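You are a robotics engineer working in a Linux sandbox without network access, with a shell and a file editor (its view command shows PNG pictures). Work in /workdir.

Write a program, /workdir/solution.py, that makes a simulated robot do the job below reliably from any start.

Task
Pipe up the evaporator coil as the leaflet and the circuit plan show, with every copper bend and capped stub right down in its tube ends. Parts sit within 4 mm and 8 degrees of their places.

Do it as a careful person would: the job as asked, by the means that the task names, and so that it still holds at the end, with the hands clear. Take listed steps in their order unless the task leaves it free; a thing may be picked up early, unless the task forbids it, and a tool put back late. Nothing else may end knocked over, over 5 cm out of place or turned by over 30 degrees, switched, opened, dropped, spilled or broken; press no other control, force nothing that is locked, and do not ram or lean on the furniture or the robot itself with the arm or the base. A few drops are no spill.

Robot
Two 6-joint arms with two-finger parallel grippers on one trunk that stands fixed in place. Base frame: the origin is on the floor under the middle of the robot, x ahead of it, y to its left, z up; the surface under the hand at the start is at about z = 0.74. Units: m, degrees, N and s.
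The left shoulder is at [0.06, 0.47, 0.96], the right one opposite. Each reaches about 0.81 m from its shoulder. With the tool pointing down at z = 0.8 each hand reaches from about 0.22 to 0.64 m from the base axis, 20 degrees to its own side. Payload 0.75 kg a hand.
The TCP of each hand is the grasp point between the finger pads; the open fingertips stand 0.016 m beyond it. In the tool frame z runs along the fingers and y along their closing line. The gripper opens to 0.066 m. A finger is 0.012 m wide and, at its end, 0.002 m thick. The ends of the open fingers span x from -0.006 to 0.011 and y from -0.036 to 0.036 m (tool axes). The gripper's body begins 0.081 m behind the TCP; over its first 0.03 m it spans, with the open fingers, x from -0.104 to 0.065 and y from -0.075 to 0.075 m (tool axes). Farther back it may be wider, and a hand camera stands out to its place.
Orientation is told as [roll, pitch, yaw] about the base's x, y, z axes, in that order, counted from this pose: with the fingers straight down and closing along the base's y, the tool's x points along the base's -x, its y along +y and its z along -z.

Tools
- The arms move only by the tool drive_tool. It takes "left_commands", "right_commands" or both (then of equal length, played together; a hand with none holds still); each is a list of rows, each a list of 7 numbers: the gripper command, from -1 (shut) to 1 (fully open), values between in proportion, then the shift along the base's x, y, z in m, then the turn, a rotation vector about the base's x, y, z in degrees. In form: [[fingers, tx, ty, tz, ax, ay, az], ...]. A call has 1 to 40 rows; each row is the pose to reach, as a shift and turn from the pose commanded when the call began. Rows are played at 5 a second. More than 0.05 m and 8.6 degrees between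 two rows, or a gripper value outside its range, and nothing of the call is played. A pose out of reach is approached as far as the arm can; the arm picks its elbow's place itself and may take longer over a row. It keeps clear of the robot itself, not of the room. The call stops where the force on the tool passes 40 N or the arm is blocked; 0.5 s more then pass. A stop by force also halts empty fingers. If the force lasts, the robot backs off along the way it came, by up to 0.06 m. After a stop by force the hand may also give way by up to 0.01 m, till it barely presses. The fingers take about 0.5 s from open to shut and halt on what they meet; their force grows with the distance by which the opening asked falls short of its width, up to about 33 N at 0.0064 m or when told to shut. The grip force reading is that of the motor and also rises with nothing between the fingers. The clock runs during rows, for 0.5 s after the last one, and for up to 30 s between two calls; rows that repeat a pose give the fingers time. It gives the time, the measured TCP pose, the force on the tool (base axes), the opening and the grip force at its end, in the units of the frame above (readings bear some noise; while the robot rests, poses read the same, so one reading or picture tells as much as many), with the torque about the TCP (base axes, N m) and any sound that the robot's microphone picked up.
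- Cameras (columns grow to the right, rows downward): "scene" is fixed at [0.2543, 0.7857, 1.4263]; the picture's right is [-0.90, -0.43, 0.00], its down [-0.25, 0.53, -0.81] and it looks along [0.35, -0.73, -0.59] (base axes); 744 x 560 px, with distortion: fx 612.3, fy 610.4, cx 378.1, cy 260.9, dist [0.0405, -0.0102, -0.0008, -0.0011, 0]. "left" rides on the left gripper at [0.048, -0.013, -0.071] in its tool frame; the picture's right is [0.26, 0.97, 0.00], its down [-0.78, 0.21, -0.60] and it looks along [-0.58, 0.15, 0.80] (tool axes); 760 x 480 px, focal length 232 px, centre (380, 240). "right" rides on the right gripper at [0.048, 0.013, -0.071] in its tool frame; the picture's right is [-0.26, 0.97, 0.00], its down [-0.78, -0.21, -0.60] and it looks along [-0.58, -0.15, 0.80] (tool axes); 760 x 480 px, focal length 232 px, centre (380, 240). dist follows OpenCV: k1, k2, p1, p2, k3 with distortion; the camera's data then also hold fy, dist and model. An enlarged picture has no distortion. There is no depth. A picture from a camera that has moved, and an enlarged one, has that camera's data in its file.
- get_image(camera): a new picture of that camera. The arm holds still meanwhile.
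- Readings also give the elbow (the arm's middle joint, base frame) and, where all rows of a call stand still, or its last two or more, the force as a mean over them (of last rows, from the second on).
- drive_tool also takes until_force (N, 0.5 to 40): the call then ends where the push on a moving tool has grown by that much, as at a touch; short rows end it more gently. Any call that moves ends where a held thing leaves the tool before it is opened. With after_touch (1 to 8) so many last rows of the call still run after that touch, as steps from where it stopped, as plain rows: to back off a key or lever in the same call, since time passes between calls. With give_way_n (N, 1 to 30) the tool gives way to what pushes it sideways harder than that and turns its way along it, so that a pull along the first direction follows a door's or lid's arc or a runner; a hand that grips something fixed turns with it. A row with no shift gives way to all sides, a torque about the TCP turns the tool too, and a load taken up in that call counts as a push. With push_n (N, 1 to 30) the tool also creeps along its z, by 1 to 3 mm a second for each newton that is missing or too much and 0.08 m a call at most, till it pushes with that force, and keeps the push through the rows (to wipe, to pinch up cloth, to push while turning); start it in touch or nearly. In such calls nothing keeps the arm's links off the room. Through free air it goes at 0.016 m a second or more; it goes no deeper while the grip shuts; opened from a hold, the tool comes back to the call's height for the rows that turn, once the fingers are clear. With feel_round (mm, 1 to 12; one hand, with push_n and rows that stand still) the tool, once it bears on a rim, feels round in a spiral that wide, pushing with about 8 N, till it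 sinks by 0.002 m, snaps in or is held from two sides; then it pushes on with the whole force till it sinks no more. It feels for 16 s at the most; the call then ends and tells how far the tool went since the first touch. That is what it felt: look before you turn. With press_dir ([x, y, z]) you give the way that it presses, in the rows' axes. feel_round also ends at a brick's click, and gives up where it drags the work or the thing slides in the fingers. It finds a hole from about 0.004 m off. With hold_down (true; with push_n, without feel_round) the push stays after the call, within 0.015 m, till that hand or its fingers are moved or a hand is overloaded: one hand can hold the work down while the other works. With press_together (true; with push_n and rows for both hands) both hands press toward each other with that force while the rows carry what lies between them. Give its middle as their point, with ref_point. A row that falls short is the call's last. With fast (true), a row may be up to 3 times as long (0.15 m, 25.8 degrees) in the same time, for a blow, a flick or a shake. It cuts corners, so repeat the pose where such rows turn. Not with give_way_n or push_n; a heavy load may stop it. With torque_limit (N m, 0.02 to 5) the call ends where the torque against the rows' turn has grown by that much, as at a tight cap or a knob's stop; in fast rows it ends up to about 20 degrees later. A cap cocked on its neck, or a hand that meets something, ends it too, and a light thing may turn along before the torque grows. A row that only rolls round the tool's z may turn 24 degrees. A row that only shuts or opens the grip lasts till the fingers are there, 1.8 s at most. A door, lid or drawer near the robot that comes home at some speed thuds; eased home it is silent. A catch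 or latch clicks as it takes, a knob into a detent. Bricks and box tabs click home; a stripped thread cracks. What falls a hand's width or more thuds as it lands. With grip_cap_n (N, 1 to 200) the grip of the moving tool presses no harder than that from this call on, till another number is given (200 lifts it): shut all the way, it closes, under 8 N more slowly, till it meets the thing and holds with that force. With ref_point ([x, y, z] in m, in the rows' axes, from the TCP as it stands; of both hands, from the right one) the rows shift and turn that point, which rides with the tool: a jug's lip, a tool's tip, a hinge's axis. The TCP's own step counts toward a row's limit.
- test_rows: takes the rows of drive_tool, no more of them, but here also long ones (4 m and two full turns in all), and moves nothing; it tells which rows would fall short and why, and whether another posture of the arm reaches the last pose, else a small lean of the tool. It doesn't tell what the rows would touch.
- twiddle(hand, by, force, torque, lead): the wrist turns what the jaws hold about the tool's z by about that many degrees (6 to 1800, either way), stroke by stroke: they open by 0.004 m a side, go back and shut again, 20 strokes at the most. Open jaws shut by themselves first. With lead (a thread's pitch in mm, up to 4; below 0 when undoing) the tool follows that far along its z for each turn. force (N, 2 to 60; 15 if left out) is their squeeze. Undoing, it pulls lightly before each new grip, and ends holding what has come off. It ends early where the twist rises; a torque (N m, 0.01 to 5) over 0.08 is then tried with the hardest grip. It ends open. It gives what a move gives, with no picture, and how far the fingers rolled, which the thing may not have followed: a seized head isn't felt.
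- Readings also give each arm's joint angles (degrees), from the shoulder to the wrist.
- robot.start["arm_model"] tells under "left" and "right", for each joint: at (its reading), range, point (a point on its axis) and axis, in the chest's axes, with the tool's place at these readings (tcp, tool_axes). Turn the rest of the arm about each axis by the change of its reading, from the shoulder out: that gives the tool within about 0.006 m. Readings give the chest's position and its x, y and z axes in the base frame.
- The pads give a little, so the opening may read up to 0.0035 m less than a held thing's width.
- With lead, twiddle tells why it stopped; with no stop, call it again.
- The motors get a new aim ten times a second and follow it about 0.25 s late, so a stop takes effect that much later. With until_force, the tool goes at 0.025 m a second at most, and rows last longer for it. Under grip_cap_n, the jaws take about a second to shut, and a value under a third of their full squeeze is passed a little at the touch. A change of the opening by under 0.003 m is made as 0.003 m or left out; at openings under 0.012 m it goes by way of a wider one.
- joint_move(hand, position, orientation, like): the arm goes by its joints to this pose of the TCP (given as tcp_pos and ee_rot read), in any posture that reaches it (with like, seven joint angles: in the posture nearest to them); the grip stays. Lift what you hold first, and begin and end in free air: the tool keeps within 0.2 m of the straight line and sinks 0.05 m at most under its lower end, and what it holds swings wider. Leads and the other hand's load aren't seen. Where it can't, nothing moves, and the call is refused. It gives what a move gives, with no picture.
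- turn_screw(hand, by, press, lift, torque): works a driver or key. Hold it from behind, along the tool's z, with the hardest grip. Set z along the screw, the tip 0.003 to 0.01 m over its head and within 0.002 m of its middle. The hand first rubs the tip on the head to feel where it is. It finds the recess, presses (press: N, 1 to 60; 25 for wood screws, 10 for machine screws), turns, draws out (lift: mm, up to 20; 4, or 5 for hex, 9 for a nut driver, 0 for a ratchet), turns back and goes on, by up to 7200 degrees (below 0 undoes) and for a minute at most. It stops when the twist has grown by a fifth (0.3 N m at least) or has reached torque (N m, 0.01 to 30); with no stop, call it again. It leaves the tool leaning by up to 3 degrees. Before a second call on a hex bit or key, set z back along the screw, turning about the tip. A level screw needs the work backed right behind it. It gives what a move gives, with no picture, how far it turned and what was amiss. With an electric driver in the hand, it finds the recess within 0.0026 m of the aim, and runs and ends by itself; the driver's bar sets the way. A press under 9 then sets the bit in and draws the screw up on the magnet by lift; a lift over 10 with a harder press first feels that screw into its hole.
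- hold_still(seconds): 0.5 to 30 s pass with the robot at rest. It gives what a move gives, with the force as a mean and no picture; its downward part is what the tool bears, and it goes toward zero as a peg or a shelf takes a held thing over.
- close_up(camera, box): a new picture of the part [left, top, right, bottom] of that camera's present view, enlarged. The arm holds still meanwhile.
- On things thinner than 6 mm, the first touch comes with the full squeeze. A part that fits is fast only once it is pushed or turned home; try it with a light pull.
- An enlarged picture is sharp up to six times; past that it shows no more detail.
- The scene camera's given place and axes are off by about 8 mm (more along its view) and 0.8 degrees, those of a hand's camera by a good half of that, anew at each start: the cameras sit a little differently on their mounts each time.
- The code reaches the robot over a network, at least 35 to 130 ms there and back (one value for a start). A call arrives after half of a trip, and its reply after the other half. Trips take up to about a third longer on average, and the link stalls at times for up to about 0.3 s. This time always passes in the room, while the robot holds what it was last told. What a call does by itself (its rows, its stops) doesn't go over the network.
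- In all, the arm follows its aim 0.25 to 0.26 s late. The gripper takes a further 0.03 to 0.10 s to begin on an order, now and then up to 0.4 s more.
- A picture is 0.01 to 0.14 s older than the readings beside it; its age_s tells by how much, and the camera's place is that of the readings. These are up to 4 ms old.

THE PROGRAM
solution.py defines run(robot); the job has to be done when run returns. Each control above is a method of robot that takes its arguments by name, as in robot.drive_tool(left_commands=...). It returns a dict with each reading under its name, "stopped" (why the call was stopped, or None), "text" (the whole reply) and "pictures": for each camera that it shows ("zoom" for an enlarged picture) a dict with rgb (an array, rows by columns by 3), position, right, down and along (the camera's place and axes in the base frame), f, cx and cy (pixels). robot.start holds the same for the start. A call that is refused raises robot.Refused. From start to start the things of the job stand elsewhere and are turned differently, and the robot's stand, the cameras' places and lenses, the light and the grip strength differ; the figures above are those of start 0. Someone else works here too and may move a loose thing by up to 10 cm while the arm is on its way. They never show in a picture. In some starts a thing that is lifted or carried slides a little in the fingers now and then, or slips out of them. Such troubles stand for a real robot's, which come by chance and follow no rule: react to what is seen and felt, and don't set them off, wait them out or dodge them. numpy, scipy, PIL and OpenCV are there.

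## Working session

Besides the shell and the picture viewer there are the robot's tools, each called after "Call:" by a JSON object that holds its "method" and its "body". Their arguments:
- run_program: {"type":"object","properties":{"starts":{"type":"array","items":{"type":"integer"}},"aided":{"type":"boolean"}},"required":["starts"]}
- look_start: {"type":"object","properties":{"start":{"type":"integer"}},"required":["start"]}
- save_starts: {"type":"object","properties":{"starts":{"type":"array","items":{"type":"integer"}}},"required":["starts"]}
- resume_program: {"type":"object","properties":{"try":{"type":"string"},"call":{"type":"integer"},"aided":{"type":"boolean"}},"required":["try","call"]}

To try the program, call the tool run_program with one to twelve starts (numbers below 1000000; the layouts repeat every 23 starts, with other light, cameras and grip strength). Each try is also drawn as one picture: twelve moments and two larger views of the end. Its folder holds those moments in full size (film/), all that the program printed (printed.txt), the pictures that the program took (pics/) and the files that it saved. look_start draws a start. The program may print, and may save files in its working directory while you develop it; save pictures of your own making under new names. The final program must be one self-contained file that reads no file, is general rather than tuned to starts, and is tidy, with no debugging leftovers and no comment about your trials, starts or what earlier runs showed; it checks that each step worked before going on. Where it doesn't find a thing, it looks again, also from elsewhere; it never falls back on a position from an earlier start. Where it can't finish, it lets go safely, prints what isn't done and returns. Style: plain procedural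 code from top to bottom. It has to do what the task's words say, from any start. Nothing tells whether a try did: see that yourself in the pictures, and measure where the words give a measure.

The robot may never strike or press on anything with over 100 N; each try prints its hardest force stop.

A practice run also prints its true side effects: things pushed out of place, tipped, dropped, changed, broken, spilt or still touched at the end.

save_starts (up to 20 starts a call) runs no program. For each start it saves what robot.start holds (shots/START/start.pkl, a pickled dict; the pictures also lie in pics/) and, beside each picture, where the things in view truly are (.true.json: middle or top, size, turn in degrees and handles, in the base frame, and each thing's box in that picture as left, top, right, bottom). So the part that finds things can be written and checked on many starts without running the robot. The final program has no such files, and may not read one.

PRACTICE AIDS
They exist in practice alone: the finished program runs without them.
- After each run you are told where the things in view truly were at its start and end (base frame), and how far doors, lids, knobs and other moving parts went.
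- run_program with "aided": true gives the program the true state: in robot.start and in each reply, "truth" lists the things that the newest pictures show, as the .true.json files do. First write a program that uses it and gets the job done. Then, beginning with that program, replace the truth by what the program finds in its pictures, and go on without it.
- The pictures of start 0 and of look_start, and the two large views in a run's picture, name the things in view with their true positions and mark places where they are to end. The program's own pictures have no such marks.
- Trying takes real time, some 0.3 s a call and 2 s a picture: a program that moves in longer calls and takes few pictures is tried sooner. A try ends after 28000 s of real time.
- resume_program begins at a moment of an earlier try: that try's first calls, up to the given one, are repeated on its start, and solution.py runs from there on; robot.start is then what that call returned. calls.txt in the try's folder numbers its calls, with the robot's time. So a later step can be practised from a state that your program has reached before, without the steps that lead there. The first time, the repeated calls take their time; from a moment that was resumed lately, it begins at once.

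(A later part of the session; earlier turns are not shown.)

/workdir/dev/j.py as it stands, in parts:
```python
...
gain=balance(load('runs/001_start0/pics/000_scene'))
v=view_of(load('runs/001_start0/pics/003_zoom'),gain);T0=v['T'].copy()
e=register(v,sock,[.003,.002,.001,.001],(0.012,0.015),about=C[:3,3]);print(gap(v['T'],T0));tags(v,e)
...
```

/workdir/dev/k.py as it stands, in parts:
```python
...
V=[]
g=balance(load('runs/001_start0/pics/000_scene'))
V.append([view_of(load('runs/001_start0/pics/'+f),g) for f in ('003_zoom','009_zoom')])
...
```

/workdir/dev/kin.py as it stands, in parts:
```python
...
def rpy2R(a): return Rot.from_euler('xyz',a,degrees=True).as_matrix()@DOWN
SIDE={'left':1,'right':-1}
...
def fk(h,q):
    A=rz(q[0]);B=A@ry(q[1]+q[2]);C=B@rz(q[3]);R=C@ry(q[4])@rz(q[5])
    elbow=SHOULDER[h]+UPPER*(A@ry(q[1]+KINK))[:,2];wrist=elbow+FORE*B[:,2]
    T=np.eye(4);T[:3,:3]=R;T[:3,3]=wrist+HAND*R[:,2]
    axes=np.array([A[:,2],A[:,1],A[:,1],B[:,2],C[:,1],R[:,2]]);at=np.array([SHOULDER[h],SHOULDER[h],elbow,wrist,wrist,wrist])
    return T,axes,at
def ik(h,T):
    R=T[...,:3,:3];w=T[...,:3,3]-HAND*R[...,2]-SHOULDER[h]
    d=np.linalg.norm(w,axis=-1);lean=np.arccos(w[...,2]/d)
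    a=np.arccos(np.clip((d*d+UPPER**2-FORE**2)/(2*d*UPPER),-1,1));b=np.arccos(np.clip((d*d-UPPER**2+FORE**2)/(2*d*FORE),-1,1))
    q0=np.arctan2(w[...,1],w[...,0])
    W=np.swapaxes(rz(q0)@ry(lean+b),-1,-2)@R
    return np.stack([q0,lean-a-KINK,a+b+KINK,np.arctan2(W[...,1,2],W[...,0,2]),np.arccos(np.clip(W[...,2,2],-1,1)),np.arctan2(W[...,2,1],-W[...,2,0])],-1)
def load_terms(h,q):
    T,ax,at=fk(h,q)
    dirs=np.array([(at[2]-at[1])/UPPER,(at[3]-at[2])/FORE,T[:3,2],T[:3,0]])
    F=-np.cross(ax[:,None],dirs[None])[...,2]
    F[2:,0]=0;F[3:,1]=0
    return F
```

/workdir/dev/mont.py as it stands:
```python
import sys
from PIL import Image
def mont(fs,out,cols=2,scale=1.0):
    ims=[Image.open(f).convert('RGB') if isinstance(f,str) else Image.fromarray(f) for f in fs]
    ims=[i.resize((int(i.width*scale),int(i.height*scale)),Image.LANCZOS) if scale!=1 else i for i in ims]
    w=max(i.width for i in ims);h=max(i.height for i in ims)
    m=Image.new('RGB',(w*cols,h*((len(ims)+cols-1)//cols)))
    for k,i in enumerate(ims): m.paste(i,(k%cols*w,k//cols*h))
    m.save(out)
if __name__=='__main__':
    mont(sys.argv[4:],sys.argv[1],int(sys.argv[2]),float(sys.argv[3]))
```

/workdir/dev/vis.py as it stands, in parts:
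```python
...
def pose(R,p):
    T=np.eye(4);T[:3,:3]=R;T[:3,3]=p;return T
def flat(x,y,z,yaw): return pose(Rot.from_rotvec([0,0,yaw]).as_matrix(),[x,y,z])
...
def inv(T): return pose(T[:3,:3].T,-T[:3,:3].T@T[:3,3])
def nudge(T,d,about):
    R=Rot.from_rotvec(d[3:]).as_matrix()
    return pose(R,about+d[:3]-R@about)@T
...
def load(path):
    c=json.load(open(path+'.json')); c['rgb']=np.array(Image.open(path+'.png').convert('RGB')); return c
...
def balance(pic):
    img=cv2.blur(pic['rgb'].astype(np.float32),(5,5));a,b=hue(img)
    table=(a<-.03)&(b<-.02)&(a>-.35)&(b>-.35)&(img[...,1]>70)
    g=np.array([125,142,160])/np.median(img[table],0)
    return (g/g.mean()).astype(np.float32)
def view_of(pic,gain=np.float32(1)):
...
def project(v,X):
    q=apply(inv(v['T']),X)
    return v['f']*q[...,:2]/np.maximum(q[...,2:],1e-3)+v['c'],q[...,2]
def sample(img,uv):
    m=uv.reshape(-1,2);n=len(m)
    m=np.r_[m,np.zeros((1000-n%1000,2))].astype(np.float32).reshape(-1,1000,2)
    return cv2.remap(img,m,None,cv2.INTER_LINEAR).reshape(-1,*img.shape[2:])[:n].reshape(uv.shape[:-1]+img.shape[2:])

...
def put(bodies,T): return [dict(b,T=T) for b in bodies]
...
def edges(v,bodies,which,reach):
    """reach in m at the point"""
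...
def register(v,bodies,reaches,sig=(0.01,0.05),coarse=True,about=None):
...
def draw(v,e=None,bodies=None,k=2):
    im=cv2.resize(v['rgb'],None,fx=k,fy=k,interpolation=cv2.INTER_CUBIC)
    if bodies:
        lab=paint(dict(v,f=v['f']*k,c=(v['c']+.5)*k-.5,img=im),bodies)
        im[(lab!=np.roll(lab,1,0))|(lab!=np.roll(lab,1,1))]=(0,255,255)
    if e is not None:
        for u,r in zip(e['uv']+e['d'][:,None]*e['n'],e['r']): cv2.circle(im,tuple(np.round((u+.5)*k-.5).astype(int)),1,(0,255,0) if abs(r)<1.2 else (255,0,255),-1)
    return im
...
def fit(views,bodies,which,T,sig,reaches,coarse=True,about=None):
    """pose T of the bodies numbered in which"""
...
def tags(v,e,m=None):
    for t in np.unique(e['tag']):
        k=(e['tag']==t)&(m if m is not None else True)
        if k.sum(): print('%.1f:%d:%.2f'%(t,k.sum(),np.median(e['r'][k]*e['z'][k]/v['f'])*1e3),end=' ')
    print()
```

View /workdir/pics/a.png

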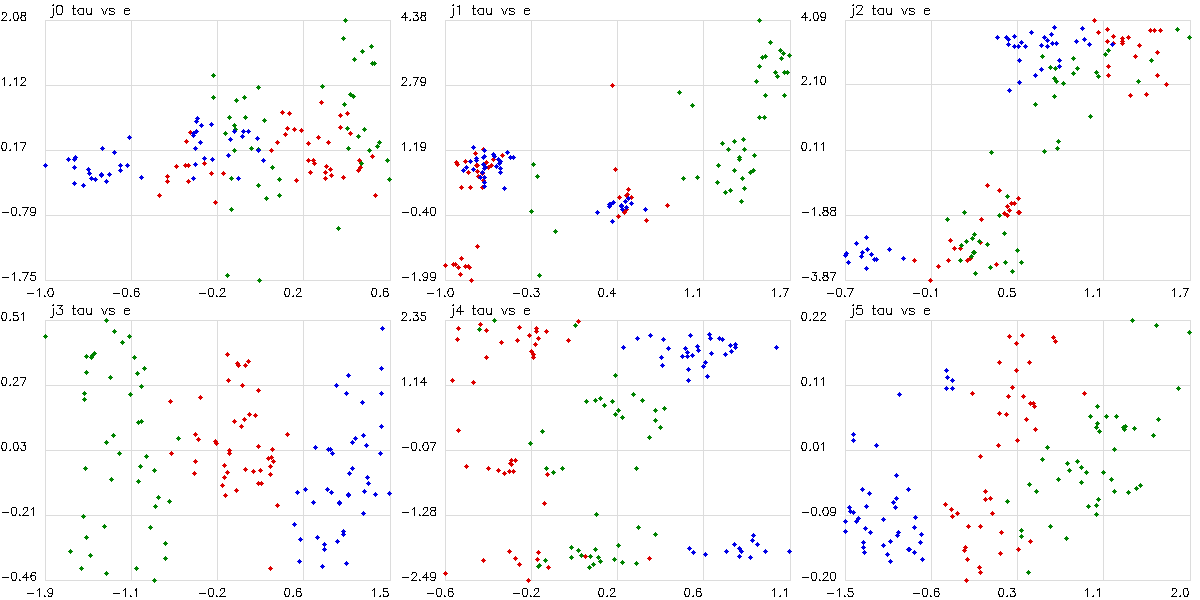

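```bash
cd /workdir; cat > dev/x1d.py <<'E'
import sys,pickle; sys.path.insert(0,'dev')
from vis import *
from kin import *
from scipy.optimize import least_squares
np.set_printoptions(precision=2,suppress=True,linewidth=220)
def rd(h,r): return pose(rpy2R(r[h+'_ee_rot']),r[h+'_tcp_pos'])
D={}
for f,st in (('004_start0',0),('004_start1',1),('005_start1',1)):
    for h in SIDE:
        L=[l for l in pickle.load(open(f'runs/{f}/calib.pkl','rb')) if l['h']==h]
        if len(L)>3: D[f,st,h]=(np.array([pose(l['cmd'][1],l['cmd'][0]) for l in L]),np.array([ik(h,rd(h,l['r'])) for l in L]))
for st in (2,3,4,5):
    L=pickle.load(open(f'runs/007_start{st}/log.pkl','rb'))
    for h in SIDE: D['7',st,h]=(np.array([fk(h,l['q'][h])[0] for l in L]),np.array([ik(h,rd(h,l['r'])) for l in L]))
for (f,st,h),(Tc,qr) in D.items():
    s=pickle.load(open(f'shots/{st}/start.pkl','rb'));T0=rd(h,s)
    dq=np.degrees(np.diff(qr,axis=0));ok=np.abs(dq)>.4;d=np.sign(dq)
    F=np.array([load_terms(h,q) for q in qr[1:]]);g=F@[5,3.3,1.0,-0.05]
    def res(p,show=False):
        T=Tc[1:].copy();T[:,:3,:3]=T[:,:3,:3]@T0[:3,:3].T@rpy2R(p[:3]);T[:,:3,3]+=p[3:6]*1e-3
        e=np.degrees(qr[1:]-ik(h,T))
        r=e-(p[6:12]*g-d*(p[12:18]+p[18:24]*np.abs(g)))
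        if show: return np.array([r[ok[:,j],j].std() for j in range(6)]),np.array([r[ok[:,j],j].mean() for j in range(6)])
        return np.r_[(r/[1,1,1,2,2,2])[ok]/.1,p[6:]/1]
    p=least_squares(res,np.zeros(24),loss='soft_l1').x
    print(f,st,h,s[h+'_ee_rot'],'rot',p[:3],'dp',p[3:6],'pos',np.round(T0[:3,3]*1e3+p[3:6],1),'\n    sag',p[6:12],'f0',p[12:18],'f1',p[18:],*res(p,True))
E
python3 dev/x1d.py
```

```text
004_start0 0 left [1.0, 0.7, -0.1] rot [-0.    0.02 -0.07] dp [-0.07 -0.39  5.89] pos [ 312.4  167.3 1092.7] 
    sag [ 0.    0.14  0.22  0.47  0.66 -0.3 ] f0 [ 0.25 -1.72 -0.67  0.   -0.19  0.24] f1 [0.   0.31 0.23 0.83 0.19 0.24] [0.2  0.41 0.28 0.16 0.25 0.21] [-0.05 -0.1  -0.05  0.01  0.06  0.02]
004_start0 0 right [-1.0, 0.5, 0.2] rot [ 0.15 -0.07  0.33] dp [-1.13 -0.52 10.28] pos [ 270.4  -99.5 1079.8] 
    sag [ 0.    0.21  0.14  0.06 -0.2  -0.07] f0 [ 0.2   0.56 -0.52  0.1   0.01  0.1 ] f1 [ 0.    0.04  0.17  0.19 -0.05 -0.1 ] [0.14 0.34 0.38 0.17 0.2  0.14] [ 0.05 -0.06  0.04  0.08 -0.02 -0.01]
004_start1 1 left [0.9, 0.8, -0.2] rot [-0.09  0.04 -0.2 ] dp [-2.25  1.49 12.51] pos [ 326.4  131.8 1065.9] 
    sag [-0.    0.28  0.02  0.35  0.03  0.13] f0 [ 0.19 -1.69  0.04  0.06  0.16  0.29] f1 [-0.    0.31  0.02  0.03 -0.15 -0.1 ] [0.14 0.51 0.26 0.23 0.24 0.22] [-0.04 -0.16 -0.03 -0.01  0.   -0.03]
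004_start1 1 right [-0.9, 0.8, 0.3] rot [-0.01  0.18  0.31] dp [-2.44 -2.9   9.9 ] pos [ 312.4 -162.6 1110.9] 
    sag [-0.    0.26  0.02 -0.69 -0.21  0.16] f0 [0.17 0.21 0.16 0.2  0.26 0.26] f1 [-0.    0.07  0.01  1.46 -0.12 -0.25] [0.15 0.29 0.35 0.16 0.24 0.28] [ 0.04 -0.05 -0.08  0.04 -0.01 -0.05]
005_start1 1 left [0.9, 0.8, -0.2] rot [ 0.01 -0.45 -0.2 ] dp [ 0.82 -0.82  7.77] pos [ 329.5  129.5 1061.2] 
    sag [-0.    0.18  0.07 -0.15  1.41  0.  ] f0 [ 0.2   0.31 -0.18  0.01  0.71  0.04] f1 [ 0.    0.07  0.1  -0.17 -1.    0.02] [0.07 0.11 0.15 0.16 0.18 0.17] [-0.   -0.   -0.    0.    0.01  0.01]
005_start1 1 right [-0.9, 0.8, 0.3] rot [ 0.03 -0.06  0.32] dp [-6.49 -5.68 20.87] pos [ 308.3 -165.4 1121.9] 
    sag [-0.    0.48 -0.24 -0.27 -0.92 -0.  ] f0 [ 0.21  0.13 -0.19  0.05  0.67  0.06] f1 [-0.    0.09  0.15 -0.19 -1.04  0.02] [0.05 0.1  0.18 0.16 0.18 0.21] [-0.   -0.   -0.01 -0.01 -0.    0.03]
7 2 left [0.4, 1.3, -0.2] rot [-0.01  0.14 -0.25] dp [0.34 0.53 7.97] pos [ 434.8  331.8 1062. ] 
    sag [-0.    0.18  0.16  0.37  0.41 -0.01] f0 [0.25 0.07 0.81 0.11 0.02 0.31] f1 [-0.    0.1  -0.09 -0.31  0.22  0.04] [0.09 0.1  0.2  0.24 0.17 0.27] [ 0.    0.    0.01 -0.02 -0.   -0.01]
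7 2 right [-1.1, 0.5, 0.2] rot [ 0.13 -0.19  0.22] dp [ 1.62 -0.08  9.75] pos [ 282.6  -65.6 1077.9] 
    sag [ 0.    0.12  0.3   0.38 -0.03 -0.09] f0 [0.35 0.1  0.47 0.13 0.01 0.26] f1 [-0.    0.1  -0.    0.03  0.29 -0.22] [0.09 0.1  0.17 0.21 0.18 0.25] [ 0.01 -0.01  0.01 -0.02 -0.    0.02]
7 3 left [-1.1, 1.2, 0.1] rot [-0.14  0.34  0.16] dp [-0.58  2.03  6.76] pos [ 324.6  720.7 1069.6] 
    sag [-0.    0.23  0.05  0.5   0.73 -0.14] f0 [0.25 0.22 0.16 0.11 0.15 0.21] f1 [-0.    0.07  0.07 -0.25 -0.17 -0.04] [0.11 0.16 0.27 0.2  0.23 0.25] [ 0.01 -0.   -0.02 -0.08  0.02  0.01]
7 3 right [-0.9, 0.8, 0.2] rot [ 0.12 -0.05  0.17] dp [1.72 1.26 8.59] pos [ 328.7 -132.3 1013.5] 
    sag [-0.    0.15  0.23  0.48  0.01 -0.04] f0 [0.28 0.3  0.58 0.21 0.07 0.21] f1 [ 0.    0.07 -0.03 -0.52  0.11 -0.19] [0.13 0.16 0.29 0.19 0.23 0.26] [-0.   -0.01 -0.   -0.04  0.   -0.01]
7 4 left [0.8, 0.9, 0.0] rot [ 0.12 -0.01 -0.07] dp [0.34 0.65 6.3 ] pos [ 340.3  245.9 1110. ] 
    sag [-0.    0.17  0.17  0.74  0.51 -0.01] f0 [ 0.34 -0.01  0.37  0.2   0.12  0.22] f1 [-0.    0.11  0.02 -0.65  0.11 -0.29] [0.1  0.1  0.16 0.24 0.17 0.25] [ 0.01  0.   -0.   -0.07  0.    0.01]
7 4 right [-1.1, 0.5, 0.2] rot [ 0.07 -0.2   0.22] dp [ 1.21 -0.24  8.47] pos [ 275.7  -90.4 1062.2] 
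    sag [-0.    0.15  0.22  0.44  0.26 -0.04] f0 [0.31 0.13 0.69 0.11 0.05 0.2 ] f1 [-0.    0.09 -0.07 -0.07  0.15 -0.14] [0.13 0.11 0.16 0.22 0.19 0.25] [ 0.01 -0.   -0.01  0.04  0.01 -0.02]
7 5 left [0.8, 0.9, -0.2] rot [ 0.14  0.01 -0.19] dp [0.54 0.37 5.68] pos [ 314.3  278.6 1098.3] 
    sag [-0.    0.18  0.15  0.4   0.43 -0.16] f0 [0.31 0.03 0.27 0.14 0.09 0.18] f1 [-0.    0.11  0.02 -0.12 -0.12 -0.24] [0.11 0.12 0.2  0.19 0.19 0.22] [ 0.01  0.    0.01 -0.03  0.01  0.01]
7 5 right [-1.2, 0.8, 0.5] rot [ 0.06 -0.04  0.49] dp [ 0.71  0.22 11.73] pos [ 348.1  -50.3 1014.4] 
    sag [ 0.    0.17  0.18  0.46  0.05 -0.11] f0 [ 0.21  0.01 -0.05  0.18  0.1   0.29] f1 [ 0.    0.11  0.15 -0.29  0.02 -0.2 ] [0.09 0.09 0.16 0.2  0.21 0.21] [-0.01  0.    0.01  0.02  0.01 -0.  ]
```

```bash
cd /workdir; cat > dev/x2.py <<'E'
import sys,pickle; sys.path.insert(0,'dev')
from vis import *
from kin import *
from mont import mont
np.set_printoptions(precision=4,suppress=True,linewidth=220)
def rd(h,r): return pose(rpy2R(r[h+'_ee_rot']),r[h+'_tcp_pos'])
cam={(0,'left'):[6.94,-1.55,-3.43,-.09,-.12,.01],(0,'right'):[3.36,4.93,-1.8,-.07,.48,.06],(1,'left'):[-.76,5.2,5.37,-.32,-.17,.2],(1,'right'):[-.05,6.31,.93,.01,-.1,.14]}
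out=[]
for (st,h),c in cam.items():
    s=pickle.load(open(f'shots/{st}/start.pkl','rb'));v=view_of(s['pictures'][h]);M=inv(rd(h,s))@v['T']
    print(st,h,M[:3].T.ravel(),v['f'],v['c'])
    k=4;im=cv2.resize(v['rgb'],None,fx=k,fy=k,interpolation=cv2.INTER_CUBIC)
    X=np.array([[x,y*.033,.018] for x in (-.001,.0095) for y in (1,-1)])
    for T,col in ((M,(255,0,0)),(M@nudge(np.eye(4),np.array(c)/([1e3]*3+[57.3]*3),np.zeros(3)),(0,255,0))):
        for u in project(dict(v,T=T),X)[0]: cv2.circle(im,tuple(np.round((u+.5)*k).astype(int)),3,col,-1)
    out.append(im[140*k:260*k,270*k:480*k])
mont(out,'pics/a.png',2,1.0)
E
python3 dev/x2.py
```

```text
0 left [ 0.2551  0.9669  0.0001 -0.7759  0.2048 -0.5968 -0.577   0.1522  0.8024  0.0473 -0.0124 -0.0714] 232.1 [379.5 239.5]
0 right [-0.2569  0.9664 -0.0008 -0.7747 -0.2065 -0.5976 -0.5777 -0.1529  0.8018  0.0487  0.013  -0.07  ] 232.1 [379.5 239.5]
1 left [ 0.2574  0.9663  0.     -0.775   0.2064 -0.5973 -0.5772  0.1537  0.802   0.048  -0.0129 -0.0708] 232.1 [379.5 239.5]
1 right [-0.2549  0.967   0.0001 -0.7753 -0.2043 -0.5977 -0.5779 -0.1524  0.8017  0.0482  0.0129 -0.07  ] 232.1 [379.5 239.5]
```

View /workdir/pics/a.png

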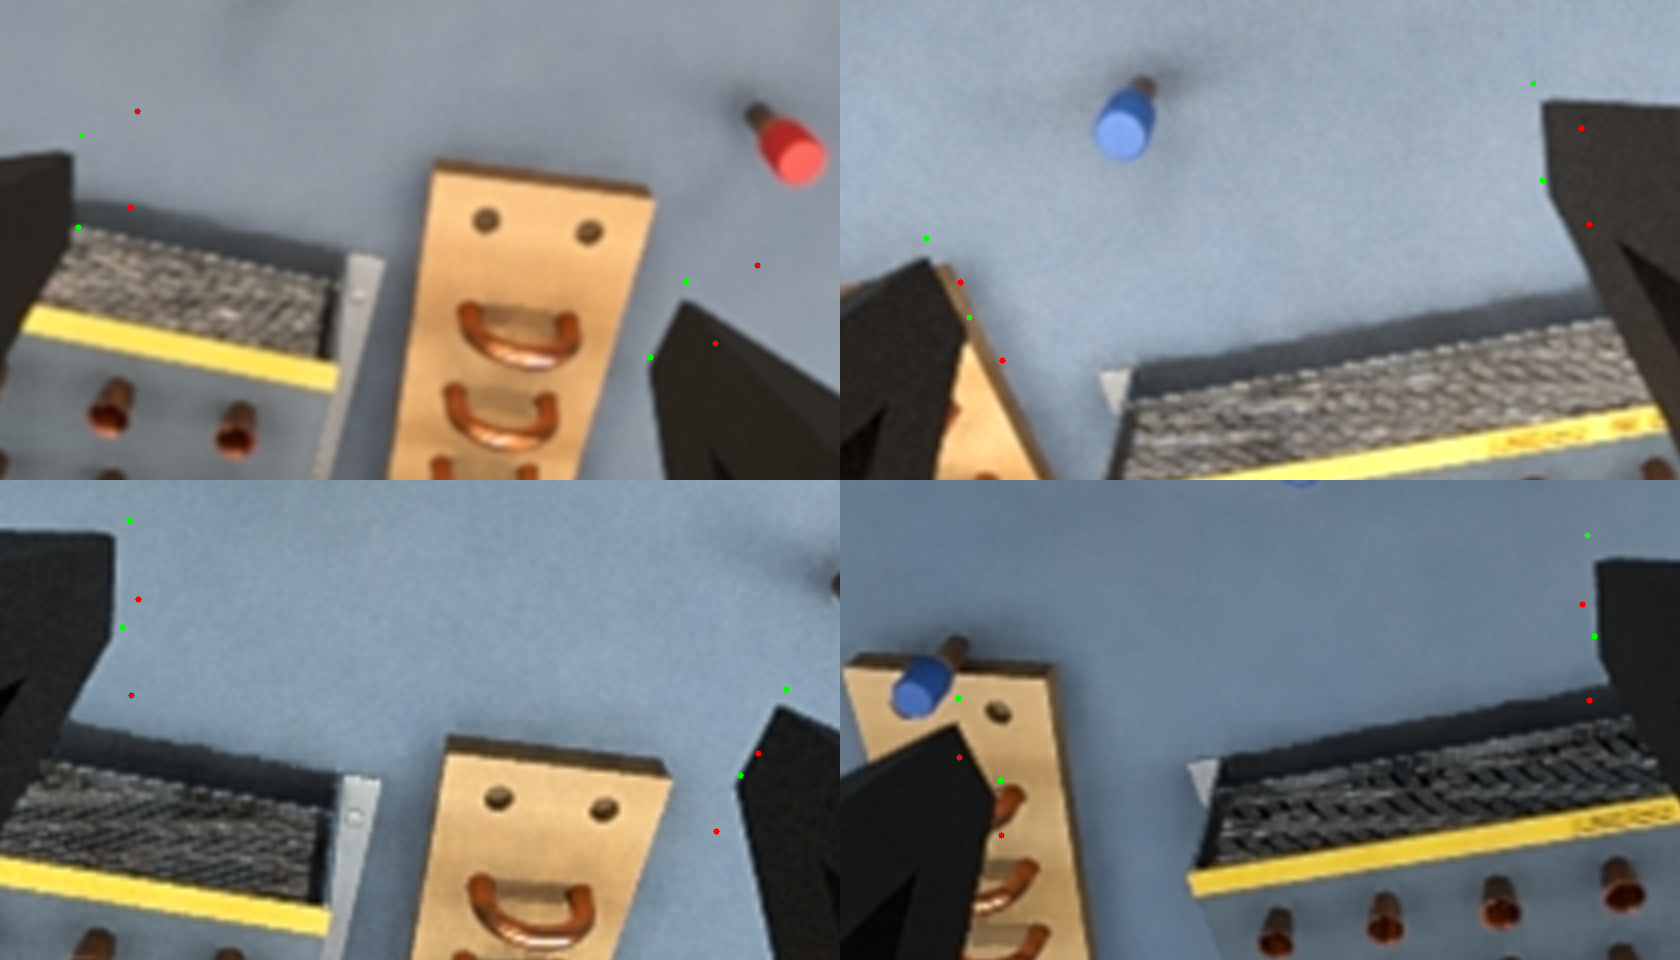

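```bash
mkdir -p /workdir/src; cd /workdir; cat > src/10_basics.py <<'E'
"""Pipes up the evaporator coil with the bends and stubs that stand beside it.

The cameras' pictures are matched against outlines of the coil and the parts.
That gives where everything is, and also how each arm differs from its readings.
Each part is picked, handed to the other arm if need be, measured in the fingers,
lowered into its tube ends and checked. Lengths are in m and angles in radians.
"""
import cv2
import numpy as np
from scipy.spatial import cKDTree
from scipy.spatial.transform import Rotation

# ---------------------------------------------------------------- the job

# The circuit plan in the leaflet's order. Tube ends are (row, column), with
# row 2 at the yellow front edge and column 0 on the left.
PLAN = [
    ("short", [(0, 1), (0, 2)]), ("short", [(0, 5), (0, 6)]), ("short", [(2, 1), (2, 2)]),
    ("short", [(0, 4), (1, 4)]), ("short", [(0, 3), (1, 3)]), ("short", [(0, 0), (1, 0)]),
    ("short", [(1, 5), (2, 5)]), ("short", [(1, 7), (2, 7)]),
    ("long", [(1, 2), (2, 3)]), ("long", [(1, 6), (0, 7)]),
    ("blue", [(1, 1)]), ("blue", [(2, 6)]), ("red", [(2, 4)]), ("red", [(2, 0)]),
]
PITCH = 0.05                # between tube ends, and between the bends in a block
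SPAN = {"short": PITCH, "long": PITCH * 2 ** 0.5}
TUBE = 0.00635              # radius of the copper tube
LEG = 0.025                 # straight length of a bend's legs
TABLE = 0.74
MOUTH = 0.865               # height of the tube ends' rims
DEPTH = 0.013               # how far a part goes into a tube end
GRID = np.array([[[(1 - r) * PITCH, (3.5 - c) * PITCH, 0] for c in range(8)] for r in range(3)])
SIDE = {"left": 1, "right": -1}
OTHER = {"left": "right", "right": "left"}
UP = np.array([0.0, 0.0, 1.0])

rng = np.random.default_rng(0)
world = {"coil": None, "blocks": [], "parts": []}
arms = {}
cameras = {}


# ---------------------------------------------------------------- poses as 4 x 4 matrices

inv = np.linalg.inv


def norm(v):
    return np.linalg.norm(v, axis=-1)


def unit(v):
    return v / np.maximum(norm(v), 1e-12)[..., None]


def ramp(x, zero, one):
    return np.clip((x - zero) / (one - zero), 0, 1)


def turn(vector):
    return Rotation.from_rotvec(vector).as_matrix()


def pose(axes, place):
    T = np.zeros(np.broadcast_shapes(np.shape(axes)[:-2], np.shape(place)[:-1]) + (4, 4))
    T[..., :3, :3], T[..., :3, 3], T[..., 3, 3] = axes, place, 1
    return T


def shift(vector):
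    return pose(np.eye(3), vector)


def level(place, yaw):
    return pose(turn(np.multiply.outer(yaw, UP)), place)


def apply(T, points):
    place = T[..., :3, 3] if np.ndim(points) == 1 else T[..., None, :3, 3]
    return points @ T[..., :3, :3].swapaxes(-1, -2) + place


def motion(step, pivot=np.zeros(3)):
    """A shift (step[:3]) and a turn (step[3:]) about the pivot."""
    R = turn(step[..., 3:])
    return pose(R, pivot + step[..., :3] - R @ pivot)


def difference(A, B):
    """The shift and turn that lead from pose B to pose A."""
    R = A[..., :3, :3] @ B[..., :3, :3].swapaxes(-1, -2)
    return np.concatenate([A[..., :3, 3] - B[..., :3, 3], Rotation.from_matrix(R).as_rotvec()], -1)


def spread(place, angle):
    """Standard deviations of a pose, from m and degrees."""
    return np.r_[np.broadcast_to(place, 3), np.radians(np.broadcast_to(angle, 3))]


E
cat > src/20_shapes.py <<'E'
# ---------------------------------------------------------------- shapes of the things

def tube(centres, axes, radii, rims, colour):
    """A body made of a chain of circles; those numbered in rims are sharp edges."""
    first = unit(np.cross(axes, [0.36, 0.93, 0.05]))
    angle = np.linspace(0, 2 * np.pi, 20, endpoint=False)[:, None]
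    out = first[:, None] * np.cos(angle) + np.cross(axes, first)[:, None] * np.sin(angle)
    rings = centres[:, None] + radii[:, None, None] * out
    return dict(centres=centres, axes=axes, radii=radii, rings=rings, colour=colour,
                edge=rings[rims].reshape(-1, 3),
                tangent=np.cross(axes[rims][:, None], out[rims]).reshape(-1, 3))


def turned(profile, colour, place=np.zeros(3)):
    """An upright round body, from (height, radius) pairs."""
    heights, radii = np.array(profile).T
    return tube(place + np.outer(heights, UP), np.tile(UP, (len(radii), 1)), radii,
                np.arange(len(radii)), colour)


def bend(span):
    """A bend in the x-z plane, its origin midway between its feet."""
    angle = np.r_[0, 0, np.linspace(0, np.pi, 17), np.pi, np.pi]
    across, height = span / 2 * np.cos(angle), LEG + span / 2 * np.sin(angle)
    height[[0, 1, -2, -1]] = 0, LEG / 2, LEG / 2, 0
    return tube(np.c_[across, 0 * angle, height], np.c_[-np.sin(angle), 0 * angle, np.cos(angle)],
                np.full(len(angle), TUBE), [0, -1], "copper")


def stub(colour):
    return [turned([(0, TUBE), (0.015, TUBE), (0.030, TUBE)], "copper"),
            turned([(0.036, 0.009), (0.039, 0.0105), (0.058, 0.0105), (0.062, 0.0085)], colour)]


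def slab(low, high, colour):
    corners = np.array([[low[0], low[1]], [high[0], low[1]], [high[0], high[1]], [low[0], high[1]]])
    rings = np.array([np.c_[corners, np.full(4, z)] for z in (low[2], high[2])])
    edge, tangent = [], []
    for a, b in zip(rings.reshape(-1, 3), np.roll(rings, 1, 1).reshape(-1, 3)):
        n = int(norm(b - a) / 0.006)
        edge.append(a + np.outer((np.arange(n) + 0.5) / n, b - a))
        tangent.append(np.tile(unit(b - a), (n, 1)))
    return dict(rings=rings, colour=colour, edge=np.vstack(edge), tangent=np.vstack(tangent))


TUBE_END = [(-0.020, 0.0063), (-0.0165, 0.0063), (-0.013, 0.0074), (-0.003, 0.0074), (0, 0.009)]
COIL_BOX = ([-0.082, -0.21, TABLE - MOUTH], [0.082, 0.21, -0.02])
STAND_BOX = ([0.19, -0.5, TABLE - MOUTH], [0.5, 0.5, 0.3])
BLOCK_BOX = ([-0.052, -0.145, 0], [0.052, 0.145, 0.02])
BLOCK_SLOTS = shift([[0, (k - 2.5) * PITCH, 0.008] for k in range(6)])
SHAPES = {
    "short": [bend(SPAN["short"])], "long": [bend(SPAN["long"])], "red": stub("red"), "blue": stub("blue"),
    "block": [slab(*BLOCK_BOX, "wood")],
    "coil": [turned(TUBE_END, "copper", place) for place in GRID.reshape(-1, 3)]
            + [slab([-0.082, -0.21, -0.0201], [-0.070, 0.21, -0.02], "yellow")],
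}


def feet(kind):
    return np.outer([0.5, -0.5], [SPAN[kind], 0, 0]) if kind in SPAN else np.zeros((1, 3))


def beads(kind):
    """Balls as thick as the tube that together fill a part."""
    if kind in SPAN:
        return SHAPES[kind][0]["centres"]
    cap = [[x, y, z] for x, y in ((0.004, 0), (-0.004, 0), (0, 0.004), (0, -0.004)) for z in (0.041, 0.056)]
    return np.r_[np.outer([0.002, 0.012, 0.022, 0.032], UP), cap]


def seat(kind, ends):
    """The pose of a part that is right down in these tube ends."""
    places = apply(world["coil"], np.array([GRID[end] for end in ends]))
    across = places[0] - places[-1]
    return level(places.mean(0) - DEPTH * UP, np.arctan2(across[1], across[0]))


def things():
    """Everything whose place is known."""
    return [thing for thing in [dict(kind="coil", T=world["coil"])] + world["blocks"] + world["parts"]
            if thing["T"] is not None]


def inside_box(points, T, box):
    """Signed distance of points from a box at the pose T."""
    local = apply(inv(T), points)
    beyond = np.maximum(box[0] - local, local - box[1])
    return norm(np.maximum(beyond, 0)) + np.minimum(beyond.max(-1), 0)


E
python3 - <<'E'
import sys,pickle; sys.path.insert(0,'/workdir/dev')
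import os; os.chdir('/workdir')
from vis import *
from mont import mont
prof=[(-0.020,0.0063),(-0.0165,0.0063),(-0.013,0.0074),(-0.003,0.0074),(0,0.009)]
C=flat(0.577,-0.05,0.865,-0.007)
sock=put([turned(prof,'copper',g) for g in GRID],C)
gain=balance(load('runs/001_start0/pics/000_scene'))
v=view_of(load('runs/001_start0/pics/003_zoom'),gain)
e=register(v,sock,[.003,.002,.001,.001],(0.012,0.015),about=C[:3,3])
out=[]
s=0.0004;x,y=np.meshgrid(np.arange(.12,-.12,-s),np.arange(.24,-.24,-s),indexing='ij')
im=sample(v['rgb'],project(v,apply(C,np.stack([x,y,0*x-.02],-1)))[0])
for k in range(-24,25,1):
    if k in (-21,21): p=int(round((.24-k*.01)/s));cv2.line(im,(p,0),(p,999),(0,255,255))
    if k in (-8,-7,8): p=int(round((.12-k*.01)/s));cv2.line(im,(0,p),(1999,p),(0,255,255))
out.append(im)
# stub side view, rectified on the plane through its axis
for f,P in (('015',[.324,.131]),('016',[.364,.354])):
    w=view_of(load(f'runs/006_start0/pics/{f}_zoom'),gain);w['T']=v['T']
    B=[turned([(0,.00635),(.03,.00635)],'copper'),turned([(0.036, 0.009), (0.039, 0.0105), (0.058, 0.0105), (0.062, 0.0085)],'red')]
    T,E,A=fit([w],B,[0,1],flat(*P,.74,0),[.02,.02,.001,.002,.002,.002],[.003,.002,.001,.001])
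    print(T[:3,3]);tags(w,E[0],E[0]['own']==1);tags(w,E[0],E[0]['own']==2)
    u=project(w,apply(T,[0,0,.03]))[0].astype(int)*3
    im=draw(w,E[0],B,3)[max(u[1]-330,0):u[1]+300,u[0]-200:u[0]+200];out.append(im)
Image.fromarray(np.vstack([out[0],np.hstack([cv2.resize(o,(400,630)) for o in out[1:]+out[1:2]])[:,:out[0].shape[1]]])).save('pics/a.png')
E
```

```text
[0.3447436  0.10542048 0.73977674]
0.0:6:-0.37 0.5:6:-0.19 
0.0:8:1.09 0.5:2:1.29 1.0:5:0.12 1.5:12:0.01 2.0:6:0.16 2.5:2:0.46 3.0:8:-0.12 
[0.38261496 0.3283522  0.74013637]
0.0:3:-0.02 0.5:3:-0.83 
1.0:5:0.40 1.5:12:0.02 2.0:8:0.04 2.5:2:0.02 3.0:7:-0.40 
```

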